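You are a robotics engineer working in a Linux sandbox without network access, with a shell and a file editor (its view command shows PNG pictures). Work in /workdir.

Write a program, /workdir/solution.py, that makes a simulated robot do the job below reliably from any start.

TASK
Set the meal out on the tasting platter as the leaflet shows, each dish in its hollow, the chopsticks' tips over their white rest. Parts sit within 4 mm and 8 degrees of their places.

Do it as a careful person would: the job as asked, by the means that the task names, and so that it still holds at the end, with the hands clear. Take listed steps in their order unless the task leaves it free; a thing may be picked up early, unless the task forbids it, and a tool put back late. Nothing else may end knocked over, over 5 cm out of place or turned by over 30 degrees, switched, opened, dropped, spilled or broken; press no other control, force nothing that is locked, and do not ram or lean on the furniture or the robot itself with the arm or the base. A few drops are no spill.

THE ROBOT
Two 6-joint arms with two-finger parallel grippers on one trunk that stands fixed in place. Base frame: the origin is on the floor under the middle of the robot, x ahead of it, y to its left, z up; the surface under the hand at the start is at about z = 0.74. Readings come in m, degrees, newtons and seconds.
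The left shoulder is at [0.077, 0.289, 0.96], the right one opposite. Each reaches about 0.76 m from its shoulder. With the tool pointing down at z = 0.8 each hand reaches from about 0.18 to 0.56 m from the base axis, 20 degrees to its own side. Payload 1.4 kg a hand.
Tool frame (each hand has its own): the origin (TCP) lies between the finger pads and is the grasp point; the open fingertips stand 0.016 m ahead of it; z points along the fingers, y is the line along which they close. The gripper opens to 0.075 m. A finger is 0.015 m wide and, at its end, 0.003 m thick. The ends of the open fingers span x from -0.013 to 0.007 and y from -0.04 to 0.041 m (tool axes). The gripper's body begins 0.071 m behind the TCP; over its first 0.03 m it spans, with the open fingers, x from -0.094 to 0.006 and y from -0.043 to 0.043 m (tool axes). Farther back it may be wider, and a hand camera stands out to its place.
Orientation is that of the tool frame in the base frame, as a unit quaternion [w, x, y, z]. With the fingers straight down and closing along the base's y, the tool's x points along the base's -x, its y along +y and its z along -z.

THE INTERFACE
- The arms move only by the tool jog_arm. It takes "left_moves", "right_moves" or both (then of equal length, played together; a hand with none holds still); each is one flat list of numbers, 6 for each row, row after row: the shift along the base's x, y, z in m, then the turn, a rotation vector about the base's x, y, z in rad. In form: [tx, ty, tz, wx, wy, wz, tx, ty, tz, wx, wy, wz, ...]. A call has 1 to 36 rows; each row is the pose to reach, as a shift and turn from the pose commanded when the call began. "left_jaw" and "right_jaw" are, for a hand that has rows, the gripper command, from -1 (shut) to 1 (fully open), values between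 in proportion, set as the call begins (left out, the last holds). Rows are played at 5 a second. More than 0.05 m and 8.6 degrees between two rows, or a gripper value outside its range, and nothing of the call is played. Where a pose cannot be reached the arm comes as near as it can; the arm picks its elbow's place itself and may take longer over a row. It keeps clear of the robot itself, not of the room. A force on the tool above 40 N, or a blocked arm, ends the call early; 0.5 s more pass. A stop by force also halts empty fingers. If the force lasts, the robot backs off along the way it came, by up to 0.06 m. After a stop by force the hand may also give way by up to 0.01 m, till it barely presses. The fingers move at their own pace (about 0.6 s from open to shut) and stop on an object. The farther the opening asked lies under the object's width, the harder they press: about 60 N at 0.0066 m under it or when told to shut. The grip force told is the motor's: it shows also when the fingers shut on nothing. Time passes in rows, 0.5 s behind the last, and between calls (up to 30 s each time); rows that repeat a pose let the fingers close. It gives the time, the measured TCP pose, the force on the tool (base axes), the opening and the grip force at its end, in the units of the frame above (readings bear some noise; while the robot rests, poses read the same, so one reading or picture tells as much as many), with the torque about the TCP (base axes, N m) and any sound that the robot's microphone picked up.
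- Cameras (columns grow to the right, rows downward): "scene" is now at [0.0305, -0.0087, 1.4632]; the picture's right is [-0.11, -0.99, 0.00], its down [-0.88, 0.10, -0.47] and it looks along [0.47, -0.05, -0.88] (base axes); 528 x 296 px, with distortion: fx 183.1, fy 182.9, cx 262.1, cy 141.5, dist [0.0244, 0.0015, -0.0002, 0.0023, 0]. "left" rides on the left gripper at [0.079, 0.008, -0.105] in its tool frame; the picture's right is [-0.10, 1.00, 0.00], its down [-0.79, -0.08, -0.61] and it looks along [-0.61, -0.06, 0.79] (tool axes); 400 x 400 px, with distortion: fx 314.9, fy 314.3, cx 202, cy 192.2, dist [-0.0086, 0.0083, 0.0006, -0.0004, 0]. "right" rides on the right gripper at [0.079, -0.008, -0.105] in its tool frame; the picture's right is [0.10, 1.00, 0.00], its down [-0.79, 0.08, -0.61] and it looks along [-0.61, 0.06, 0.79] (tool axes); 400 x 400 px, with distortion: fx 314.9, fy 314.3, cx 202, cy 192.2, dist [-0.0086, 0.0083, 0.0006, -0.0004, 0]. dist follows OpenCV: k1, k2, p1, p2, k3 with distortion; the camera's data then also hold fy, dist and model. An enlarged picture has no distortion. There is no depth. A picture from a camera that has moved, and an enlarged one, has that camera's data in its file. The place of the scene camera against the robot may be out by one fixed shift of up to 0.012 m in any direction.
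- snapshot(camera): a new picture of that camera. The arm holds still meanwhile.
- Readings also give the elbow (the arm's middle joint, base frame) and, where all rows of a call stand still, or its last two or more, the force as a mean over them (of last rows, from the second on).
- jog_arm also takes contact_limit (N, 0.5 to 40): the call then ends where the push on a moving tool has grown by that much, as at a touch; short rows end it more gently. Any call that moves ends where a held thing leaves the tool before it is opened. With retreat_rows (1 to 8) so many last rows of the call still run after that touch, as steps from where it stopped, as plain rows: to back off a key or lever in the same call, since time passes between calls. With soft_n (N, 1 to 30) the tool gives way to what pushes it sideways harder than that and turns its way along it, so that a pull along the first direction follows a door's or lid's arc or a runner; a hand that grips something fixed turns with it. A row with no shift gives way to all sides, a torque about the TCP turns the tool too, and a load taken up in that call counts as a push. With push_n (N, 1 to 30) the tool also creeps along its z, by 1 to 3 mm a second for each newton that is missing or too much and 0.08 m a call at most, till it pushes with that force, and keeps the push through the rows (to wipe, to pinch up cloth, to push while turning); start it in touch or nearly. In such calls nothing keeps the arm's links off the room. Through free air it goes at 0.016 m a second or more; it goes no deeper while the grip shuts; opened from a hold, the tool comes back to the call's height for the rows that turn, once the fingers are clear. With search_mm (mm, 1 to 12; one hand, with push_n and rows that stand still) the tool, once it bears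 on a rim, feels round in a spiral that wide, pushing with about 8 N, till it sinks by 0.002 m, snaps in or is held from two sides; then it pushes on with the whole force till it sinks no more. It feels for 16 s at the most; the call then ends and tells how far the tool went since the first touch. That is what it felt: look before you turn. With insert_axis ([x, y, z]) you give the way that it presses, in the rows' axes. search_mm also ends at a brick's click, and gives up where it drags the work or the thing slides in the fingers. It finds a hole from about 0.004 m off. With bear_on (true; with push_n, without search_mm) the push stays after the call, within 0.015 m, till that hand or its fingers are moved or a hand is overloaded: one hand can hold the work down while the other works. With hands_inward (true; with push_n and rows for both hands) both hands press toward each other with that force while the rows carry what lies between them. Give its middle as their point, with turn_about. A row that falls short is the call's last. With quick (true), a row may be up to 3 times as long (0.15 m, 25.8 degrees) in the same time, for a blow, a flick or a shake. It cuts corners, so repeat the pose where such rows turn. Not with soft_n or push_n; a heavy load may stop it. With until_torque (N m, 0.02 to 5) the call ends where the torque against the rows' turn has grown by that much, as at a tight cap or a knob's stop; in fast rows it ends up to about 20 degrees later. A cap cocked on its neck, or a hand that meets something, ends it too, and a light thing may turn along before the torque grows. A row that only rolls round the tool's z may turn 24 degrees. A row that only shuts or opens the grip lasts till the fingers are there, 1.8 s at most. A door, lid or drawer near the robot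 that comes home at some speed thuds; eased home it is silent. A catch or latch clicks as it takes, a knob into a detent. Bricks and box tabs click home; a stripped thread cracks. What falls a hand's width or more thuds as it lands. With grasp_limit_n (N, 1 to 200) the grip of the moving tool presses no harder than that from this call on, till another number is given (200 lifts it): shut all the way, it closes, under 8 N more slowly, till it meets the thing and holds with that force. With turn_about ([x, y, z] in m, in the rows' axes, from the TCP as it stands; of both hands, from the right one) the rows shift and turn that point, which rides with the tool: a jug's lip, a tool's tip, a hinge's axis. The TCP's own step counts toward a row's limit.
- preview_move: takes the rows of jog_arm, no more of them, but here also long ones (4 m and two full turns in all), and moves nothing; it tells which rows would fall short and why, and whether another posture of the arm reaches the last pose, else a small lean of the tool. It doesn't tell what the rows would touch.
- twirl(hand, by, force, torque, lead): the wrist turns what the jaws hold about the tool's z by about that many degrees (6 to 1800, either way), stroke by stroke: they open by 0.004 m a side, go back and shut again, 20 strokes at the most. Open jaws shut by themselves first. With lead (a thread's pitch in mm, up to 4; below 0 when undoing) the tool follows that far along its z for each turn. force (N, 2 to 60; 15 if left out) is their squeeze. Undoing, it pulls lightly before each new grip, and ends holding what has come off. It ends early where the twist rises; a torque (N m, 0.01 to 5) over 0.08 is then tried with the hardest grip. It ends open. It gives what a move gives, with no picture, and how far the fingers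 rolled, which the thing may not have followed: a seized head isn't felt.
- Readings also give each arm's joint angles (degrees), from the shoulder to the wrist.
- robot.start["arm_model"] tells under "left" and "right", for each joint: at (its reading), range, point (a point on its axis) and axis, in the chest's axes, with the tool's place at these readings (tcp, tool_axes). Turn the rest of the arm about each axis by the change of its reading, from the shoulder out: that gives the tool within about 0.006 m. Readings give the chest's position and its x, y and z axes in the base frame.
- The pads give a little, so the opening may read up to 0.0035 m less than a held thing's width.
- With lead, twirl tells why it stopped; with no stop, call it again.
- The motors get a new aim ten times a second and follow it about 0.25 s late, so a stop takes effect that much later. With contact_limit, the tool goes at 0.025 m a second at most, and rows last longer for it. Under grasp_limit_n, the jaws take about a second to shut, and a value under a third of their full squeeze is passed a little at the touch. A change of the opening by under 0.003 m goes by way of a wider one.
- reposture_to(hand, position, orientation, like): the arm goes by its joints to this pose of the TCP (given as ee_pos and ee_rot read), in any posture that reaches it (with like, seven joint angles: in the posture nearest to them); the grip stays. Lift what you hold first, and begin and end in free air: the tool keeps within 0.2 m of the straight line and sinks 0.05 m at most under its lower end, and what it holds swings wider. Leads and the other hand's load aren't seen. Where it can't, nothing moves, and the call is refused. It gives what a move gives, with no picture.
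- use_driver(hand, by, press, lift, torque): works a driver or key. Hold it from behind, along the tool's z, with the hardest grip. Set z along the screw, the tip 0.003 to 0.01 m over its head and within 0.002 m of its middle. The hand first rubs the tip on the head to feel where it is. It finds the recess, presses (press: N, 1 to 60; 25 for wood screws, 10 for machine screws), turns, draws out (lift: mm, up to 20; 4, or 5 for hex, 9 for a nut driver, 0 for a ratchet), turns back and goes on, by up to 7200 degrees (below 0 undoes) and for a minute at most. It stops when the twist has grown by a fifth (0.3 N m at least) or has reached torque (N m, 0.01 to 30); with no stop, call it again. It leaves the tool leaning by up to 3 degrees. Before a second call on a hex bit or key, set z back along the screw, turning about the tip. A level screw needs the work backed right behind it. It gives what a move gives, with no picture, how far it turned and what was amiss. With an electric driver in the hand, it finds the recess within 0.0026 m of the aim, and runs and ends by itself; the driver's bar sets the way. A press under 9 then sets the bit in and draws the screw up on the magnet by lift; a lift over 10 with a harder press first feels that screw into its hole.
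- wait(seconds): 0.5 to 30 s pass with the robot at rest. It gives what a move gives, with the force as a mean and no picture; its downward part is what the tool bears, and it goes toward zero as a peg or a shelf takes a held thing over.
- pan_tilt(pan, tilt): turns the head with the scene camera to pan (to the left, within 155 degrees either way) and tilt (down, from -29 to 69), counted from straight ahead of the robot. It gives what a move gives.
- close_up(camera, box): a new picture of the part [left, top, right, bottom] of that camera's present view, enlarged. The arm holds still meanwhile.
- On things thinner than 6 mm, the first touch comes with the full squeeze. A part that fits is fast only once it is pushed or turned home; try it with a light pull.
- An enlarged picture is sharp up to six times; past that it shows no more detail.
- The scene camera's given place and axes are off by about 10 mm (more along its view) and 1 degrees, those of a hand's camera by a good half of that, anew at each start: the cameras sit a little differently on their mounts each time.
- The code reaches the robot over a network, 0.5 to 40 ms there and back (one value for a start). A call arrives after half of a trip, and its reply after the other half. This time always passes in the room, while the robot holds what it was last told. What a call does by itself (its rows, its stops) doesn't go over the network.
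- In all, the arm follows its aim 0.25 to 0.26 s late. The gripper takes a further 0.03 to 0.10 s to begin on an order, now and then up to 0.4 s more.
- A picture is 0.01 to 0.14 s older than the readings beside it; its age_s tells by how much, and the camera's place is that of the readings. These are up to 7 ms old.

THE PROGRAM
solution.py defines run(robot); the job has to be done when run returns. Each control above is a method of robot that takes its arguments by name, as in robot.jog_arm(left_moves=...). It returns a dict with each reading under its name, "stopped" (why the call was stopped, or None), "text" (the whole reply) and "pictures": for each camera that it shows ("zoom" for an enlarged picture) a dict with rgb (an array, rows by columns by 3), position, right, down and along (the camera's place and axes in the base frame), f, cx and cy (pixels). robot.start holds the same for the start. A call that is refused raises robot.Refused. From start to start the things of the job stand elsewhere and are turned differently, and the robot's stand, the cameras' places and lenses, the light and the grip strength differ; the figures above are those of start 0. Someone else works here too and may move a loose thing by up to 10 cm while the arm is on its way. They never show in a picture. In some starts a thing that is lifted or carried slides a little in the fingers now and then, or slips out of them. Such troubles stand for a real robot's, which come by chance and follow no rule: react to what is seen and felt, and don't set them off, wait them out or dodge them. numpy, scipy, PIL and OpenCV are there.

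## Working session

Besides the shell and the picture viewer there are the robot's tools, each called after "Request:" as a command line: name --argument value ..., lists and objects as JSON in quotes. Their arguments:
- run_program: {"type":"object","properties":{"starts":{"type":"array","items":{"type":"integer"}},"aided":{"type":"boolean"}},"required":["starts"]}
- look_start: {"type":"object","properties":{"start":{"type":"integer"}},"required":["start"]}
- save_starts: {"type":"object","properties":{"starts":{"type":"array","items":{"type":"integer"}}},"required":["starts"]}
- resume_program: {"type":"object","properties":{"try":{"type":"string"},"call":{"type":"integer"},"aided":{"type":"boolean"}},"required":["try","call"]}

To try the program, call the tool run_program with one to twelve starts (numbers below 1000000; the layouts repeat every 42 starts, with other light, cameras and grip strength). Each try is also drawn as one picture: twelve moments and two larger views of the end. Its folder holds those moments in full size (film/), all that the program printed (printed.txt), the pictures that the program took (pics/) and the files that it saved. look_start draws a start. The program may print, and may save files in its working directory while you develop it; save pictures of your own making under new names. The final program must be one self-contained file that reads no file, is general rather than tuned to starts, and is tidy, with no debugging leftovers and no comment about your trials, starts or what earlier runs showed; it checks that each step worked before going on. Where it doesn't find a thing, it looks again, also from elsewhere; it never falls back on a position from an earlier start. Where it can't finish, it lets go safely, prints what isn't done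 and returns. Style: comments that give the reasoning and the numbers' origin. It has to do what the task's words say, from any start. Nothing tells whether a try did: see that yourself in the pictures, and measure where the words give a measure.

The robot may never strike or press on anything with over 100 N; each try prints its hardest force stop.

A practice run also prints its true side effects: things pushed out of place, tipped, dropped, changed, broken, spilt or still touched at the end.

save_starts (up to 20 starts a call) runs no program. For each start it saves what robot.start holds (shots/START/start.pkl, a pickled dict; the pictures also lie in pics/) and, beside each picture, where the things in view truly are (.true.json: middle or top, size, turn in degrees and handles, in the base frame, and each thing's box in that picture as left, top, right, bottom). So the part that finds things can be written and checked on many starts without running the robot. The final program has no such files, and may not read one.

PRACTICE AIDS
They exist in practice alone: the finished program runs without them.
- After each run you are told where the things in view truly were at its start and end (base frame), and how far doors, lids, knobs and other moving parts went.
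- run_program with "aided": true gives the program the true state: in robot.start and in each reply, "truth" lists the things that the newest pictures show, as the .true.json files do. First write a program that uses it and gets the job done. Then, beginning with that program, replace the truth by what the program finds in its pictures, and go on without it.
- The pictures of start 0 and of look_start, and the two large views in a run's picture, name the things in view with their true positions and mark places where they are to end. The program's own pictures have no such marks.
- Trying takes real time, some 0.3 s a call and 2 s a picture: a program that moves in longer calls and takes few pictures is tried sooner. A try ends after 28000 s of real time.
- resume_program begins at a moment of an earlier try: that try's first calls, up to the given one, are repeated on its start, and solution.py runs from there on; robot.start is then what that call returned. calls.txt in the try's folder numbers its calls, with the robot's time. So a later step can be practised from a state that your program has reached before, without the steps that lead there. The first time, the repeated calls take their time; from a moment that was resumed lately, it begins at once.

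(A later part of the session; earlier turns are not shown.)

```bash
cd /workdir; cat src/75_planner* src/70_things*
```

```text
# ---------------------------------------------------------------- planning

def hand_points():
    """Points on the hand's surface in the tool frame, and how far each moves with the opening."""
    z = np.array([16, 10, 3, -5, -14, -26, -40, -55, -70]) * MM
    x0, x1, thick = (np.interp(-z, -FINGER[:, 0], column) for column in FINGER[:, 1:].T)
    finger = np.array([(x, y, z[i]) for i in range(len(z)) for x in np.linspace(x0[i], x1[i], 3 + i // 3)
                       for y in ((0, thick[i]) if i < 4 else (thick[i],))])
    body = np.array([(x, y, z) for x in (-0.094, -0.06, -0.025, 0.008) for y in (-0.05, 0, 0.05) for z in (-0.07, -0.1)])
    wrist = np.concatenate([0.042 * ring(6) + (-TCP_OFFSET, 0, z) for z in (-0.14, -0.19, -0.25)])
    # The camera is a cube of 22 mm behind its lens, on a stalk; it sits 8 mm off to either side.
    camera = np.concatenate([apply(camera_mount(side), box_corners(0.011, 0.011, -0.026, -0.004)) for side in SIDE])
    stalk = np.array([(x, 0, -0.11) for x in (0.03, 0.055)])
    rigid = np.concatenate([body, wrist, camera, stalk])
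    points = np.concatenate([finger, finger * (1, -1, 1), rigid])
    return points, np.outer(np.r_[np.full(len(finger), 0.5), np.full(len(finger), -0.5), np.zeros(len(rigid))], (0, 1, 0))


HAND_POINTS, HAND_SPREAD = hand_points()
LIFT = 0.045                              # the hand comes and goes upright over this height


def hand_at(poses, opening):
    return apply(poses, HAND_POINTS + HAND_SPREAD * np.asarray(opening)[..., None, None])


# The robot keeps its gripper, fingertips and hand camera out of a zone round the plate that carries
# the arms, and away from the shoulders. The measures are from preview_move.
PLATE = block(shift(), 0.15, 0.42, 0.88)
OWN_BODY = [block(shift(), 0.172, 0.47, 0.90)] + [block(shift(*shoulder(side)), 0.075, 0.075, 1.055, 0.075) for side in SIDE]
GUARDED = np.array([*product((-0.087, -0.043, 0.001), (-0.056, 0, 0.056), (-0.048, -0.07)),
                    (0, -0.02, FINGERTIP), (0, 0.02, FINGERTIP), (0.083, -0.015, -0.136), (0.083, 0.015, -0.136)])


def body_room(side, q):
    return clearance(apply(forward(side, q), GUARDED), OWN_BODY)


def stand_off(grasp):
    """From here the hand camera shows the whole thing ahead of the fingertips."""
    return raised(grasp @ shift(z=-0.05), 0.02)


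def wanting(room, ample):
    return np.clip(1 - room / ample, 0, 1) ** 2


def opening_for(kind, hold, taking):
    """Wide enough to go over a thing whose place is known to some millimetres, or to let it go."""
    spare = 0.016 if taking and kind is not STICK else 0.012 if taking else 0.009
    return np.minimum(kind.width(hold) + spare, FULL_OPENING)


class Planner:
    """Rates tool poses by reach and by room, and chooses arms and holds."""

    def __init__(self, calibration, world):
        self.cal, self.world = calibration, world
        self.failures = []                # arms and tool poses with which a try went wrong

    def rate(self, side, poses, openings, blocks):
        """The cost of working at each pose; infinite where it is out of reach or there is no room."""
        shape, poses = poses.shape[:-2], poses.reshape(-1, 4, 4)
        openings = np.broadcast_to(openings, shape).ravel()
        q = self.cal.joints(side, np.array([poses, raised(poses, LIFT)]))
        margin = joint_margin(q).min(0)
        costs, ok = np.full(len(poses), np.inf), margin > 0
        if ok.any():
            poses, q = poses[ok], q[:, ok]
            room, own = clearance(hand_at(poses, openings[ok]), blocks), body_room(side, q).min(0)
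            eye = stand_off(poses) @ camera_mount(side)
            view = clearance(np.linspace(eye[:, :3, 3], poses[:, :3, 3], 12, axis=1), [PLATE])
            cost = (3 * wanting(room, 9 * MM) + 1.5 * wanting(margin[ok], 14 * DEG) + 3 * wanting(own, 0.02)
                    + 2 * wanting(view, 0.025) + 0.1 * (q[0, :, 5] / (60 * DEG)) ** 2)
            for pose in (pose for there, pose in self.failures if there == side):
                apart = poses - pose
                cost += 3 * (np.linalg.norm(apart[:, :3, 3], axis=1) < 0.03) * wanting(
                    np.linalg.norm(apart[:, :3, :3], axis=(1, 2)) / np.sqrt(2), 60 * DEG)
            costs[ok] = np.where((room > 1.5 * MM) & (own > 0), cost, np.inf)
        return costs.reshape(shape)

    def picks(self, side, thing, pose):
        """For each of the kind's holds, the best way to take the thing at this pose: costs and holds."""
        kind = thing.kind
        ways, way_costs = kind.pick_ways
        holds = ways @ kind.holds[:, None]
        costs = self.rate(side, pose @ holds, opening_for(kind, holds, True), self.world.blocks(thing))
        costs += way_costs + kind.hold_costs[:, None]
        best = np.arange(len(holds)), costs.argmin(1)
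        return costs[best], holds[best]

    def puts(self, side, thing, holds, goal, any_yaw=False, near=None):
        """For each hold, the best way to put the thing down at the goal: costs and its poses."""
        kind = thing.kind
        ways, way_costs = kind.put_ways
        if any_yaw and not kind.round:
            ways, way_costs = turn("z", np.arange(24) * 15 * DEG), np.zeros(24)
        poses = goal @ ways @ holds[:, None]
        costs = self.rate(side, poses, opening_for(kind, holds, False)[:, None], self.world.blocks(thing))
        # The flatter the camera looks over the platter, the less well it measures.
        costs += way_costs + (0 if any_yaw else 1) * ((np.pi - tilt_of(poses)) / (30 * DEG)) ** 2
        if near is not None:
            costs += np.linalg.norm((poses - near)[..., :3, :3], axis=(-2, -1))
        return costs.min(1), goal @ ways[costs.argmin(1)]

    def direct(self, thing, pose, goal, sides=tuple(SIDE)):
        """The cheapest way to bring a thing from a pose to its goal with one hold: cost, arm, hold."""
        best = (np.inf, None, None)
        for side in sides:
            costs, holds = self.picks(side, thing, pose)
            ok = np.isfinite(costs)
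            if ok.any():
                costs[ok] += self.puts(side, thing, holds[ok], goal)[0]
                if costs.min() < best[0]:
                    best = (costs.min(), side, holds[costs.argmin()])
        return best

    def relay(self, side, thing, hold, goal, spots):
        """A spot to set a held thing down from where it can be taken anew: cost and its pose there."""
        best, tried = (np.inf, None), 0
        for spot in spots:
            cost, pose = (value[0] for value in self.puts(side, thing, hold[None], spot, any_yaw=True))
            if np.isfinite(cost) and not self.world.crowded(thing, pose):
                cost += self.direct(thing, pose, goal)[0]
                best, tried = min(best, (cost, pose), key=lambda option: option[0]), tried + 1
                if best[0] < 1.5 or tried == 12:
                    break
        return best

    def choose(self, thing, goal):
        """The arm and hold to take a thing with: straight to its goal, or else by way of a relay."""
        best = self.direct(thing, thing.pose, goal)
        if best[0] > RELAY_COST + 1:
            spots = self.world.spots(thing, goal)
            for side in SIDE:
                costs, holds = self.picks(side, thing, thing.pose)
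                for i in np.argsort(costs)[:2]:
                    if costs[i] + RELAY_COST < best[0]:
                        cost = costs[i] + RELAY_COST + self.relay(side, thing, holds[i], goal, spots)[0]
                        best = min(best, (cost, side, holds[i]), key=lambda option: option[0])
        return best


RELAY_COST = 2.5


class World:
    """What stands on the table."""

    def __init__(self, calibration):
        self.cal, self.things, self.fixtures = calibration, [], []
        self.free_spots = np.zeros((0, 3))

    def blocks(self, but=None):
        platter = self.cal.platter()
        blocks = [block(platter, 2, 2, TABLE), block(platter, *PLATTER_HALF, TABLE + PLATTER_TOP),
                  block(platter @ shift(WOODEN_REST_X, REST_ROW), 0.008, 0.026, TABLE + WOODEN_REST_TOP)]
        return blocks + self.fixtures + [thing.block for thing in self.things if thing is not but]

    def missing(self, kind):
        return sum(there is kind for there, _ in PLACES) - sum(thing.kind is kind for thing in self.things)

    def complete(self):
        return len(self.things) == len(PLACES)

    def add(self, thing):
        if self.missing(thing.kind) and not self.overlaps(thing):
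            self.things.append(thing)

    def overlaps(self, thing):
        """Whether a thing's middle would lie within another. A chopstick may lie across things."""
        return any(covers(other.pose, (other.kind.half_x + 0.004, other.kind.half_y + 0.004), thing.middle)
                   for other in self.things if (other.kind is STICK) == (thing.kind is STICK))

    def crowded(self, thing, pose):
        hull = apply(pose, thing.kind.hull)
        return clearance(hull + (0, 0, 0.012), self.blocks(thing)) < 0.011

    def spots(self, thing, goal):
        """Level places to set a thing down for a while, those nearest to a handy one first."""
        r = thing.kind.half_y if thing.kind is STICK else max(thing.kind.halves)
        flats = np.array([(x, y, PLATTER_TOP) for x in (-0.145, -0.115, -0.085, 0.015, 0.125, 0.145) for y in (-0.084,)])
        spots = np.concatenate([apply(self.cal.platter(), flats), self.free_spots])
        handy = (goal[:3, 3] + (0.35, goal[1, 3], TABLE)) / 2
        return shift(*spots[np.argsort(np.linalg.norm(spots - handy, axis=1))].T)


# ---------------------------------------------------------------- the things
# A thing's frame lies in the middle of its underside. A chopstick's x runs from tip to butt.

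class Kind:
    """Measures of a thing, and the ways to take it and to put it down."""

    def __init__(self, name, halves, height, shape, colours, turns, tip_heights, closings=(0,), offsets=(0,),
                 pitches=(), leans=(0,), skews=(0,), tips=(0,)):
        self.name, self.halves, self.height, self.shape, self.colours = name, halves, height, shape, colours
        self.middle = np.array([0, 0, height / 2, 1])
        self.round = len(halves) == 1
        self.half_x, self.half_y = halves[0], halves[-1]
        rim = contour(halves, 8 * MM)[0]
        self.hull = np.r_[rim, rim + (0, 0, height)]
        # Holds: the tool's pose on the thing, with the fingertips so many mm over its underside.
        forms = np.array(list(product(closings, offsets, (0, 10, 20, 28, 35, 40, 44, 48, 51, *pitches), leans, tip_heights)))
        yaw, offset, pitch, lean, tip_height = (forms * (DEG, MM, DEG, DEG, MM)).T
        self.rise = height - tip_height[0] + 6 * MM       # takes the fingertips clear of its top
        level = (tip_height + 8 * MM * np.cos(pitch) + 7.5 * MM * np.abs(np.sin(pitch))
                 + self.half_y * np.abs(np.sin(lean)))
        self.holds = shift(offset, 0, level) @ pointing(yaw, pitch, lean) @ shift(*-PAD_MIDDLE)
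        self.hold_costs = ((pitch / (42 * DEG)) ** 2 + (lean / (10 * DEG)) ** 2
                           + np.abs(offset - offset[0]) / 0.1 + (tip_height - tip_height[0]) / (2 * MM))
        # Where reach is short, a thing is taken askew, and the pads set it straight; or it is put
        # down tipped about its length, and settles. A chopstick does not mind how it is rolled.
        self.turns = turn("z", np.arange(turns) * 2 * np.pi / turns)
        slim = height < 0.01
        self.pick_ways = self.ways(tips if slim else (0,), skews, 25)
        self.put_ways = self.ways(tips, (0,), 25 if slim else 6)

    def ways(self, tips, skews, scale):
        """Turns of the thing that a hold may be applied to, with their costs."""
        tip, skew = np.array([(tip, skew) for tip in tips for skew in skews], float).T
        middle = shift(z=self.height / 2 if self.height < 0.01 else 0)
        odd = middle @ turn("z", skew * DEG) @ turn("x", tip * DEG) @ inv(middle)
        costs = (tip / scale) ** 2 + 2 * (skew / 15) ** 2
        return (self.turns[:, None] @ odd).reshape(-1, 4, 4), np.tile(costs, len(self.turns))

    def width(self, hold):
        """The thing's extent between the pads."""
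        return np.ptp(self.hull @ hold[..., :3, 1, None], axis=-2)[..., 0]


def either_way(*values):
    return (0, *values, *-np.array(values))


PAD_MIDDLE = np.array([-2, 0, 8]) * MM    # in the tool frame
# The measures, outlines (in mm) and colours were taken from close-ups. A colour is given in the
# pictures' three channels, with the brightness counted from the table's.
SUSHI = {name: Kind(name + " sushi", (0.019,), 0.025, shape, colours, 24, (11,)) for name, shape, colours in [
    ("nori", drum(18.2, 18.1), {"top": (0.21, 0.12, 0.02), "side": (-1.1, 0.07, 0.07)}),
    ("cucumber", drum(18.2, 18.0), {"top": (0.25, 0.12, 0.03), "side": (-0.23, 0.1, 0.27)}),
    ("sesame", drum(18.7, 17.8), {"top": (0.58, 0.04, 0.03), "side": (0.19, 0.05, 0.02)})]}
LASAGNE = Kind("lasagne", (0.027, 0.027), 0.036,
               Solid(square(27, 6, -1), square(27, 6, 33.8), seams=[square(27, 6, 30)]),
               {"top": (0.76, -0.01, 0.01), "middle": (-0.18, 0.42, -0.44)}, 4, (14,), skews=either_way(12))
POT = Kind("sauce pot", (0.0275,), 0.033,
           Solid(circle(20, -1), circle(27.3, 31.3), seams=[circle(24, 22.8)], clear=True),
           {"top": (0.49, 0.09, 0.01), "side": (0.06, 0.06, 0.0)}, 24, (14,))
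COOKIE = Kind("cookie", (0.0285,), 0.034,
              Solid(circle(27.9, 0.8), circle(27.3, 30.8), seams=[circle(27.3, 24.8)]),
              {"top": (-0.3, 0.11, -0.07)}, 24, (14,))
ROLL = Kind("summer roll", (0.046, 0.021), 0.036, Solid(*loaf(46.5, 22, 17.5, 16.2)),
            {"top": (0.74, 0.01, 0.01)}, 2, (10,), offsets=either_way(16), pitches=(-15, -30),
            leans=either_way(6, 11), skews=either_way(15, 30), tips=either_way(4, 8))
REST = Kind("white rest", (0.008, 0.026), 0.022, Grooved(box_corners(0.008, 0.026, 0, 0.0211)),
            {"top": (0.78, -0.03, 0.0)}, 2, (9,), closings=(90, 0), pitches=(-15, -30), tips=either_way(4))
STICK = Kind("chopstick", (0.105, 0.003), 0.006, Lacquered(post(-43.7, 2.5), post(105.3, 2.9)),
             {"top": (-0.2, 0.3, -0.28)}, 1, (-4, 1.8), closings=(0, 180), offsets=(15, -5, 35),
             pitches=(-15, -30, -40), tips=either_way(10, 20, 30, 37))
STICK_TIP = (0.33, 0.11, 0.04)            # the colour of its bare wood
STICK_SEAT = 0.037                        # a chopstick's underside over the table, on the rests
STICK_GAP = 0.024                         # between the rests' two grooves

# The leaflet's steps 2 to 8: for each the kinds and their places on the platter.
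SUSHI_ORDER = ("nori", "cucumber", "sesame", "sesame", "nori", "cucumber")


def in_hollow(kind, name):
    return kind, shift(*HOLLOWS[name][:2], HOLLOW_FLOOR - MM * (kind is POT))     # the pot's is deeper


STEPS = [[in_hollow(LASAGNE, "lasagne"), in_hollow(POT, "pot")],
         [in_hollow(COOKIE, "cookie"), in_hollow(ROLL, "roll")],
         *[[in_hollow(kind, f"sushi{i}") for i, there in enumerate(SUSHI_ORDER) if there == name]
           for name, kind in SUSHI.items()],
         [in_hollow(REST, "rest")],
         [(STICK, shift(0, REST_ROW + side * STICK_GAP / 2, STICK_SEAT)) for side in (1, -1)]]
PLACES = [part for step in STEPS for part in step]


class Thing:
    def __init__(self, kind, pose):
        self.kind, self.pose, self.touched = kind, pose, False

    @property
    def middle(self):
        return (self.pose @ self.kind.middle)[:3]

    @property
    def hull(self):
        return apply(self.pose, self.kind.hull)

    @property
    def block(self):
        kind = self.kind
        return block(self.pose, kind.half_x, kind.half_y, self.hull[:, 2].max(), kind.half_x * kind.round)


def block(pose, half_x, half_y, top, corner=0.0):
    """An obstacle: an upright box with rounded corners that reaches from the table to top."""
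    return np.array([pose[0, 3], pose[1, 3], yaw_of(pose), half_x, half_y, top, corner])


def clearance(points, blocks):
    """For each set of points the least distance to the blocks: below 0 inside, 0.03 m at most."""
    least = np.full(points.shape[:-2], 0.03)
    low, high = points.reshape(-1, 3).min(0) - 0.03, points.reshape(-1, 3).max(0) + 0.03
    for x, y, yaw, half_x, half_y, top, corner in blocks:
        reach = np.hypot(half_x, half_y)
        if top < low[2] or (low[:2] > (x + reach, y + reach)).any() or (high[:2] < (x - reach, y - reach)).any():
            continue
        d = np.abs((points[..., :2] - (x, y)) @ turn("z", yaw)[:2, :2]) - (half_x - corner, half_y - corner)
        aside = np.hypot(*np.moveaxis(np.maximum(d, 0), -1, 0)) + np.minimum(d.max(-1), 0) - corner
        above = points[..., 2] - top
        distance = np.where((aside > 0) & (above > 0), np.hypot(aside, above), np.maximum(aside, above))
        least = np.minimum(least, distance.min(-1))
    return least
```

```bash
cd /workdir; cat src/80_sight* src/65_shapes*
```

```text
# ---------------------------------------------------------------- finding things

TRAYS = {"left": (0.115, 0.08), "right": (0.115, 0.095)}          # half sides
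LEAFLET = np.array([(x, y, z) for x, z in ((-0.004, 0), (0.15, 0.27), (0.2, 0)) for y in (-0.215, 0.215)])
PLATE_CORNERS = box_corners(*PLATE[3:5], 0.86, PLATE[5])
TRAY_FLOOR = 0.004
HOLDER, HOLDER_SEAT, HOLDER_TOP = (0.065, 0.026), 0.018, 0.022
TOLERANCE = np.array([0.3, 0.04, 0.04])   # of a colour: about twice its spread over things and lights
# Large and plain things first, so that no part of them is taken for a smaller one.
SEARCH_ORDER = (LASAGNE, COOKIE, ROLL, *SUSHI.values(), POT, STICK, REST)
WHITE = 0.8                               # all that is this much brighter than the table counts as white
# Where a kind's colour is read, if not at its top: the sauce, a chopstick on its holder, and the middle
# of what is white all over.
COLOUR_LEVELS = {POT: 0.024, STICK: 0.021, ROLL: 0.024, REST: 0.017}
LIKE = 0.14                               # the least merit of its colours
SEEN = 0.55                               # the least share of a thing's edges that must be found


def is_grey(colour):
    return (np.abs(colour[..., 1] + 0.015) < 0.04) & (np.abs(colour[..., 2]) < 0.035)


def likeness(picture, points, colour):
    """From 0 to 1, how like that colour the panorama is at these points."""
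    seen = sample(picture.smooth, picture.project(points))
    return np.exp(-0.5 * (((seen - colour) / (TOLERANCE + 0.2 * np.abs(colour))) ** 2).sum(-1))


def resting(aside, up, tilt, yaw):
    return spread(aside, aside, up, tilt, tilt, yaw)


def fit_thing(kind, picture, pose, covariance):
    """The best fit from the expected pose and from searches round it. Stripes and the hollows' rims
    make false fits, so each way in which the thing may lie far off is searched apart."""
    lever = np.repeat([1, max(kind.halves) * (not kind.round)], 3)
    values, vectors = np.linalg.eigh(covariance * np.outer(lever, lever))
    steps = [covariance @ (lever * vector) / np.sqrt(value)
             for value, vector in zip(values, vectors.T) if value > (2.5 * MM) ** 2]
    starts = [pose, search(kind.shape, picture, pose, covariance)] + [
        search(kind.shape, picture, pose @ twist(way * step), covariance / 3) for step in steps for way in (-1.5, 1.5)]

    def merit(fit):
        drift = untwist(inv(pose) @ fit.pose)
        return fit.share * min(len(fit.hits) / 20, 1) - 0.005 * drift @ np.linalg.solve(covariance, drift)

    return max((Fit(kind.shape, [picture], pose, covariance, start, (4, 3, 3)) for start in starts), key=merit)


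class Sight:
    """Keeps the world up to date with what the cameras show."""

    def __init__(self, eyes, world):
        self.eyes, self.world, self.cal = eyes, world, eyes.cal
        self.area = None

    # ------------------------------------------------ the scene camera

    def survey(self):
        """Find everything anew. Both hands have to be parked."""
        close_up = self.watch_platter()
        self.read_table(self.eyes.panorama(), close_up)

    def watch_platter(self):
        riders = [apply(inv(self.cal.platter()), thing.hull) for thing in self.world.things]
        self.cal.loosen_platter(2 * MM)
        for anew in (not riders, True):
            picture = self.eyes.find_platter() if anew else self.eyes.platter_close_up(self.cal.platter())
            if self.eyes.fit_platter(picture, [apply(self.cal.platter(), hull) for hull in riders], hunt=True).good:
                return picture
        raise Trouble("the platter is not to be seen")

    def read_table(self, panorama, close_up):
        panorama.hide(PLATE_CORNERS)
        self.lift_shade(panorama)
        if self.area is None:
            self.map_room(panorama)
        self.map_table(panorama)
        before, self.world.things = self.world.things, []
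        self.find_things(panorama, close_up)
        # What only a hand's camera can see still stands in the way; it is measured anew before it is taken.
        for thing in before:
            if not thing.touched and not self.on_platter(thing.pose):
                self.world.add(thing)

    def find_things(self, picture, close_up):
        """Add to the world what it lacks and this picture shows."""
        picture.hide(apply(self.leaflet, LEAFLET))
        for kind in filter(self.world.missing, SEARCH_ORDER):
            options = [(colour, *self.refine(kind, pose, close_up if self.on_platter(pose) else picture))
                       for colour, pose in self.candidates(kind, picture)]
            for colour, share, pose in sorted(options, key=lambda option: -option[0] * option[1] ** 2):
                if share > SEEN:
                    self.world.add(Thing(kind, pose))

    def on_platter(self, pose):
        return covers(self.cal.platter(), PLATTER_HALF, pose[:3, 3])

    def lift_shade(self, picture):
        """Count the brightness from the grey table's, with the robot's shadow on it evened out."""
        light, grey = picture.colour[..., 0], is_grey(picture.colour) & (picture.hidden == 0)
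        table = picture.outline(PLAN[covers(self.cal.platter(), (0.5, 0.2), PLAN)][::7]) > 0
        usual = np.median(light[grey & table] if (grey & table).sum() > 500 else light)
        weight = np.float32(grey & (light < usual + 0.25))
        # The shadow's edge runs along the picture's rows.
        total, count = (cv2.blur(cv2.blur(values, (71, 7)), (71, 7)) for values in (weight * (light - usual), weight))
        shade = np.minimum(total / (count + 0.01), 0)
        picture.balance(self.eyes.gains[picture.name] * np.exp(-1.1 * shade)[..., None])
        picture.smooth = np.minimum(cv2.GaussianBlur(picture.colour, (0, 0), 1.0) - np.float32([usual, 0, 0]), WHITE)

    def map_room(self, picture):
        """What stays where it is: the leaflet, the wall, and the part of the table that things may be on."""
        plan = sample(picture.smooth, picture.project(PLAN))
        self.site = self.cal.platter()[:3, 3]
        x, y, _ = np.moveaxis(PLAN - self.site, -1, 0)
        # The leaflet's foot is a line, 0.42 m long, with white paper behind it and the table before.
        paper = np.clip((plan[..., 0] - 0.3) / 0.4, 0, 1) * (x > -0.05) * (np.abs(y) < 0.35)
        self.leaflet = best_match(paper, np.arange(-24, 25, 2) * DEG, lambda x, y: (np.abs(x) < 0.02) * np.where(
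            (x > 0) & (np.abs(y) < 0.21), 1, -1.0 * (np.abs(y) < 0.24)))
        # The table is 1.3 m wide, with the platter within 0.07 m of its middle and 0.27 m or more from
        # its front edge. The wall is 0.1 m from its left edge; the forearm reaches 0.05 m beyond the wrist.
        ended = (is_grey(plan)[np.abs(x[:, 0]) < 0.2].mean(0) < 0.6) & (y[0] > 0.58) | (y[0] > 0.7)
        edge = PLAN[0, ended, 1].min(initial=PLAN[0, -1, 1])
        self.area = (np.abs(PLAN[..., 1] - edge + 0.65) < 0.64) & (x > -0.28) & (PLAN[..., 0] < 0.83)
        self.room = [block(self.leaflet @ shift(0.1), 0.1, 0.21, TABLE + 0.08),
                     block(self.leaflet @ shift(0.115), 0.085, 0.21, TABLE + 0.3),
                     block(shift(0.5, edge + 0.15), 1.0, 0.1, 2.0)]

    def map_table(self, picture):
        """The trays to both sides of the platter, the chopsticks' holder before it, and the bare spots."""
        pixels = picture.project(PLAN + (0, 0, 0.007))
        plan, open_view = sample(picture.smooth, pixels), self.area & (sample(picture.hidden, pixels, cv2.INTER_NEAREST) == 0)
        x, y, _ = np.moveaxis(PLAN - self.site, -1, 0)
        warm = np.clip((plan[..., 1] - 0.03) / 0.08, 0, 1) * open_view * ~covers(self.cal.platter(), PLATTER_HALF + 0.012, PLAN)
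        self.trays = []
        for side, halves in TRAYS.items():
            tray = best_match(warm * (y * SIDE[side] > 0), np.arange(-30, 31, 4) * DEG, patch(*halves, against=0.5))
            self.trays.append((tray, halves))
            warm = warm * ~covers(tray, np.add(halves, 0.012), PLAN)
        self.holder = best_match(warm * (np.abs(y) < 0.35), np.arange(0, 180, 3) * DEG, patch(*HOLDER, against=0.7), 0.1)
        self.world.fixtures = self.room + [block(self.holder, *HOLDER, TABLE + 0.004)] + [
            block(self.holder @ shift(end), 0.011, 0.028, TABLE + HOLDER_TOP) for end in (-0.055, 0.055)]
        bare = is_grey(plan) & (np.abs(plan[..., 0]) < 0.45) & open_view
        spots = (cv2.distanceTransform(np.uint8(bare), cv2.DIST_L2, 5) * CELL > 0.04) & (np.abs(y) < 0.45) & (x < 0.12)
        self.world.free_spots = PLAN[::8, ::8][spots[::8, ::8]]

    def ground(self, points):
        """The points brought down onto what lies under them: table, tray or platter."""
        z = TABLE + np.max([TRAY_FLOOR * covers(tray, halves, points) for tray, halves in self.trays]
                           + [PLATTER_TOP * covers(self.cal.platter(), PLATTER_HALF, points)], 0)
        return np.concatenate([points[..., :2], z[..., None]], -1)

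    def candidates(self, kind, picture):
        """The poses at which a kind's colours fit best, outside the things found so far, with their merits."""
        ground, halves = self.ground(PLAN), kind.halves
        top = ground + (0, 0, COLOUR_LEVELS.get(kind, kind.height - 2 * MM))
        taken = picture.hidden.copy()
        for thing in self.world.things:
            taken |= picture.outline(apply(thing.pose, thing.kind.shape.corners))
        pixels = picture.project(top)
        free = picture.inside(pixels) & (sample(taken, pixels, cv2.INTER_NEAREST) == 0)
        yaws = np.zeros(1) if kind.round else np.arange(0, 360 / max(len(kind.turns), 2), 3 if kind is STICK else 7.5) * DEG
        halves = np.array((0.075, 0.003) if kind is STICK else np.subtract(halves, 2 * MM))
        template = patch(*halves, band=0.008, against=0.0 if "side" in kind.colours else 0.5 if kind is REST else 0.3)
        merits = match(likeness(picture, top, kind.colours["top"]) * free, yaws, template, 1.42 * halves.max() + 0.015)
        merits *= self.area
        if "middle" in kind.colours:
            merits *= cv2.blur(likeness(picture, top, kind.colours["middle"]), (3, 3))
        if "side" in kind.colours:
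            toward = unit((picture.eye - ground) * (1, 1, 0)) * kind.shape.corners[0, 0]
            merits *= np.mean([likeness(picture, (ground + top) / 2 + toward @ T[:3, :3], kind.colours["side"])
                               for T in turn("z", np.array([-40, 0, 40]) * DEG)], 0)
        options = []
        for place in (self.cal.platter() @ place for there, place in PLACES if there is kind is not STICK):
            merit = merits[:, covers(place, (0.005, 0.005), PLAN)].max(initial=0)
            options += [(merit, place)] * bool(merit > LIKE)
        for _ in range(self.world.missing(kind) + 2):
            k, i, j = np.unravel_index(merits.argmax(), merits.shape)
            merit, pose = merits[k, i, j], upright(*ground[i, j], yaws[k])
            if merit < LIKE:
                break
            options.append((merit, self.as_stick(picture, raised(pose, 0.021)) if kind is STICK else pose))
            merits[:, covers(pose, halves[[0, -1]] + 0.01, PLAN)] = 0
        return options

    def as_stick(self, picture, red):
        """A chopstick's pose from the top of its red part: which way its tip lies, and on what."""
        lines = np.stack(np.broadcast_arrays(np.arange(-0.095, -0.05, 0.003), np.arange(-8, 9)[:, None] * MM, 0), -1)

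        def tip_seen(way):
            """A thin streak of bare wood, unlike what lies to both sides of it."""
            like = likeness(picture, apply(way, lines), STICK_TIP).mean(1)
            return (like[4:-4] - np.maximum(like[:-8], like[8:])).max()

        pose = max((way @ shift(-0.03) for way in (red, red @ turn("z", np.pi))), key=tip_seen)
        return self.settled(STICK, raised(pose, -STICK.height), picture)

    def settled(self, kind, pose, picture):
        """The pose slid along the line of sight till the thing rests on what is there."""
        pixel = picture.project(apply(pose, np.array([(0, 0, 0.7 * kind.height)])))

        def at(z):
            return upright(*picture.on_plane(pixel, z + 0.7 * kind.height)[0, :2], z, yaw_of(pose))

        # Where it would lie in a hollow, on the rests or on the holder, with the half sides of each.
        seats = [(self.cal.platter() @ place, (0.04, 0.016) if kind is STICK else (0.005, 0.005))
                 for there, place in PLACES if there is kind] + [(raised(self.holder, HOLDER_SEAT), (0.05, 0.025))] * (kind is STICK)
        for seat, halves in seats:
            if covers(seat, halves, at(seat[2, 3])[:3, 3]):
                return at(seat[2, 3])
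        return next(at(z) for z in TABLE + np.array([PLATTER_TOP, TRAY_FLOOR, 0]) if self.ground(at(z)[:3, 3])[2] > z - MM)

    def refine(self, kind, pose, picture):
        """A candidate's share of edges and its exact pose."""
        doubt = resting(4 * MM, 0.5 * MM, 0.7 * DEG, (2 if kind is STICK else 6) * DEG)
        fit = fit_thing(kind, picture, pose, doubt)
        fit = Fit(kind.shape, [picture], self.settled(kind, fit.pose, picture), doubt, reaches=(3, 3))
        return fit.share * min(len(fit.hits) / 20, 1), fit.pose

    # ------------------------------------------------ the hand cameras

    def look(self, arm):
        """A picture from the hand. Where it shows the platter, that sets the hand's pose right."""
        picture = self.eyes.take(arm.side)
        picture.hide(PLATE_CORNERS)
        hulls = [thing.hull for thing in self.world.things]
        fit = self.eyes.fit_platter(picture, hulls)
        if not fit.good and len(fit.hits) > 60:
            self.cal.loosen_platter(3 * MM)
            fit = self.eyes.fit_platter(picture, hulls, hunt=True)
        picture.astray = len(fit.hits) > 60 and fit.share < 0.35
        return picture

    def look_round(self, arm):
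        picture = self.look(arm)
        self.lift_shade(picture)
        self.find_things(picture, picture)

    def locate(self, thing, arm, sigma):
        """Measure a thing that stands before the hand."""
        picture = self.look(arm)
        distance = np.linalg.norm(thing.middle - picture.eye)
        for other in self.world.things:
            if other is not thing and (other.kind is STICK or np.linalg.norm(other.middle - picture.eye) < distance):
                picture.hide(other.hull, 1)
        turning = (1 if thing.kind is STICK else 3) * DEG
        fit = fit_thing(thing.kind, picture, thing.pose, resting(sigma, 1.5 * MM, 1.5 * DEG, turning))
        if fit.share < SEEN or fit.hits.sum() < 12:
            raise Trouble(f"the {thing.kind.name} is not where it was")
        thing.pose = fit.pose

    def in_hand(self, thing, arm, hold):
        """The hold that a thing is in. Between the pads it can slide, and swing about the closing line.
        A slide along the camera's view hardly shows, so it takes a clearly better fit to believe one."""
        thing.pose = arm.pose @ inv(hold)
        picture = self.look(arm)
        thing.pose = arm.pose @ inv(hold)
        pads = hold @ shift(*PAD_MIDDLE) @ turn("y", -37 * DEG)
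        to_thing = (untwist(pads @ twist(1e-6 * np.eye(6)) @ inv(pads)) / 1e-6).T
        firm, slid = (fit_thing(thing.kind, picture, thing.pose,
                                to_thing @ spread(across, 0.8 * MM, along, 0.7 * DEG, swing, 1 * DEG) @ to_thing.T)
                      for across, along, swing in ((1.2 * MM, 0.7 * MM, 1 * DEG), (5 * MM, 5 * MM, 5 * DEG)))
        fit = slid if slid.share > firm.share + 0.1 else firm
        if fit.share > 0.45:
            thing.pose = fit.pose
        return inv(thing.pose) @ arm.pose

# ---------------------------------------------------------------- the things' outlines

class Solid:
    """A convex body: its outline as the eye sees it, and the rings round it where its colour changes."""

    CONTRAST = np.array([0.07, 0.022, 0.022])         # a step in each channel that stands out of the grain
    FEWEST = 1                                        # points on one side of the outline

    def __init__(self, *rings, seams=(), clear=False):
        self.corners, self.seams, self.clear = np.concatenate(rings), seams, clear

    def edges(self, eye):
        toward = unit(self.corners.mean(0) - eye)
        across = unit(np.cross(toward, (0.6, 0.8, 0.01)))
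        rays = self.corners - eye
        flat = rays @ np.c_[across, np.cross(toward, across)] / (rays @ toward)[:, None] * (rays @ toward).mean()
        order = cv2.convexHull(np.float32(flat), returnPoints=False)[:, 0]
        starts, runs = self.corners[order], self.corners[np.roll(order, -1)] - self.corners[order]
        lengths = np.linalg.norm(flat[np.roll(order, -1)] - flat[order], axis=1)
        counts = np.maximum(np.round(lengths / (3 * MM)).astype(int), self.FEWEST * (lengths > 1.5 * MM))
        side = np.repeat(np.arange(len(order)), counts)
        points = starts[side] + runs[side] * np.concatenate([(np.arange(n) + 0.5) / max(n, 1) for n in counts])[:, None]
        parts = [(points, unit(runs[side]), unit(np.cross(runs[side], toward)))]
        for seam in self.seams:
            along = unit(np.roll(seam, -1, 0) - np.roll(seam, 1, 0))
            outward = np.cross(along, (0, 0, 1))
            seen = self.clear | ((unit(eye - seam) * outward).sum(1) > 0.12)
            parts.append((seam[seen], along[seen], outward[seen]))
        points, along, outward = (np.concatenate(part) for part in zip(*parts))
        keep = self.solid(points)
        return points[keep], along[keep], outward[keep], (np.arange(len(points)) >= len(side))[keep].astype(int)

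    def solid(self, points):
        return np.ones(len(points), bool)

    def score(self, profiles, kind):
        return np.linalg.norm((beside(profiles, -2) - beside(profiles, 2)) / self.CONTRAST, axis=-1)


class Grooved(Solid):
    """The white rest, whose top is cut by two grooves."""

    FEWEST = 3

    def solid(self, points):
        return (points[:, 2] < 0.0205) | (np.abs(np.abs(points[:, 1]) - 0.012) > 0.0065)


class Lacquered(Solid):
    """The red part of a chopstick. Nothing else near it is so far from green."""

    FEWEST = 5

    def score(self, profiles, kind):
        return rise(profiles, 2) / 0.035


def circle(radius, z):
    return (radius * ring(36) + (0, 0, z)) * MM


def square(half, corner, z):
    directions = ring(72)[:, :2]
    points = half * directions / np.abs(directions).max(1, keepdims=True)
    core = np.clip(points, corner - half, half - corner)
    return np.c_[core + corner * unit(points - core), np.full(72, z)] * MM


def loaf(half_x, half_y, half_z, z):
    """Oval in section, and blunter at the ends than an ellipsoid."""
    along = 0.999 * np.sin(np.linspace(-1, 1, 17) * np.pi / 2)
    return [(ring(20)[:, ::-1] * (0, half_y, half_z) * (1 - abs(x) ** 3.4) ** (1 / 3.4) + (x * half_x, 0, z)) * MM
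            for x in along]


def post(x, half):
    return (box_corners(0, half, -half, half) + (x, 0, 3)) * MM


def drum(bottom, top):
    return Solid(circle(bottom, -0.7), circle(top, 23.4), seams=[circle(top, 23.4)])
```

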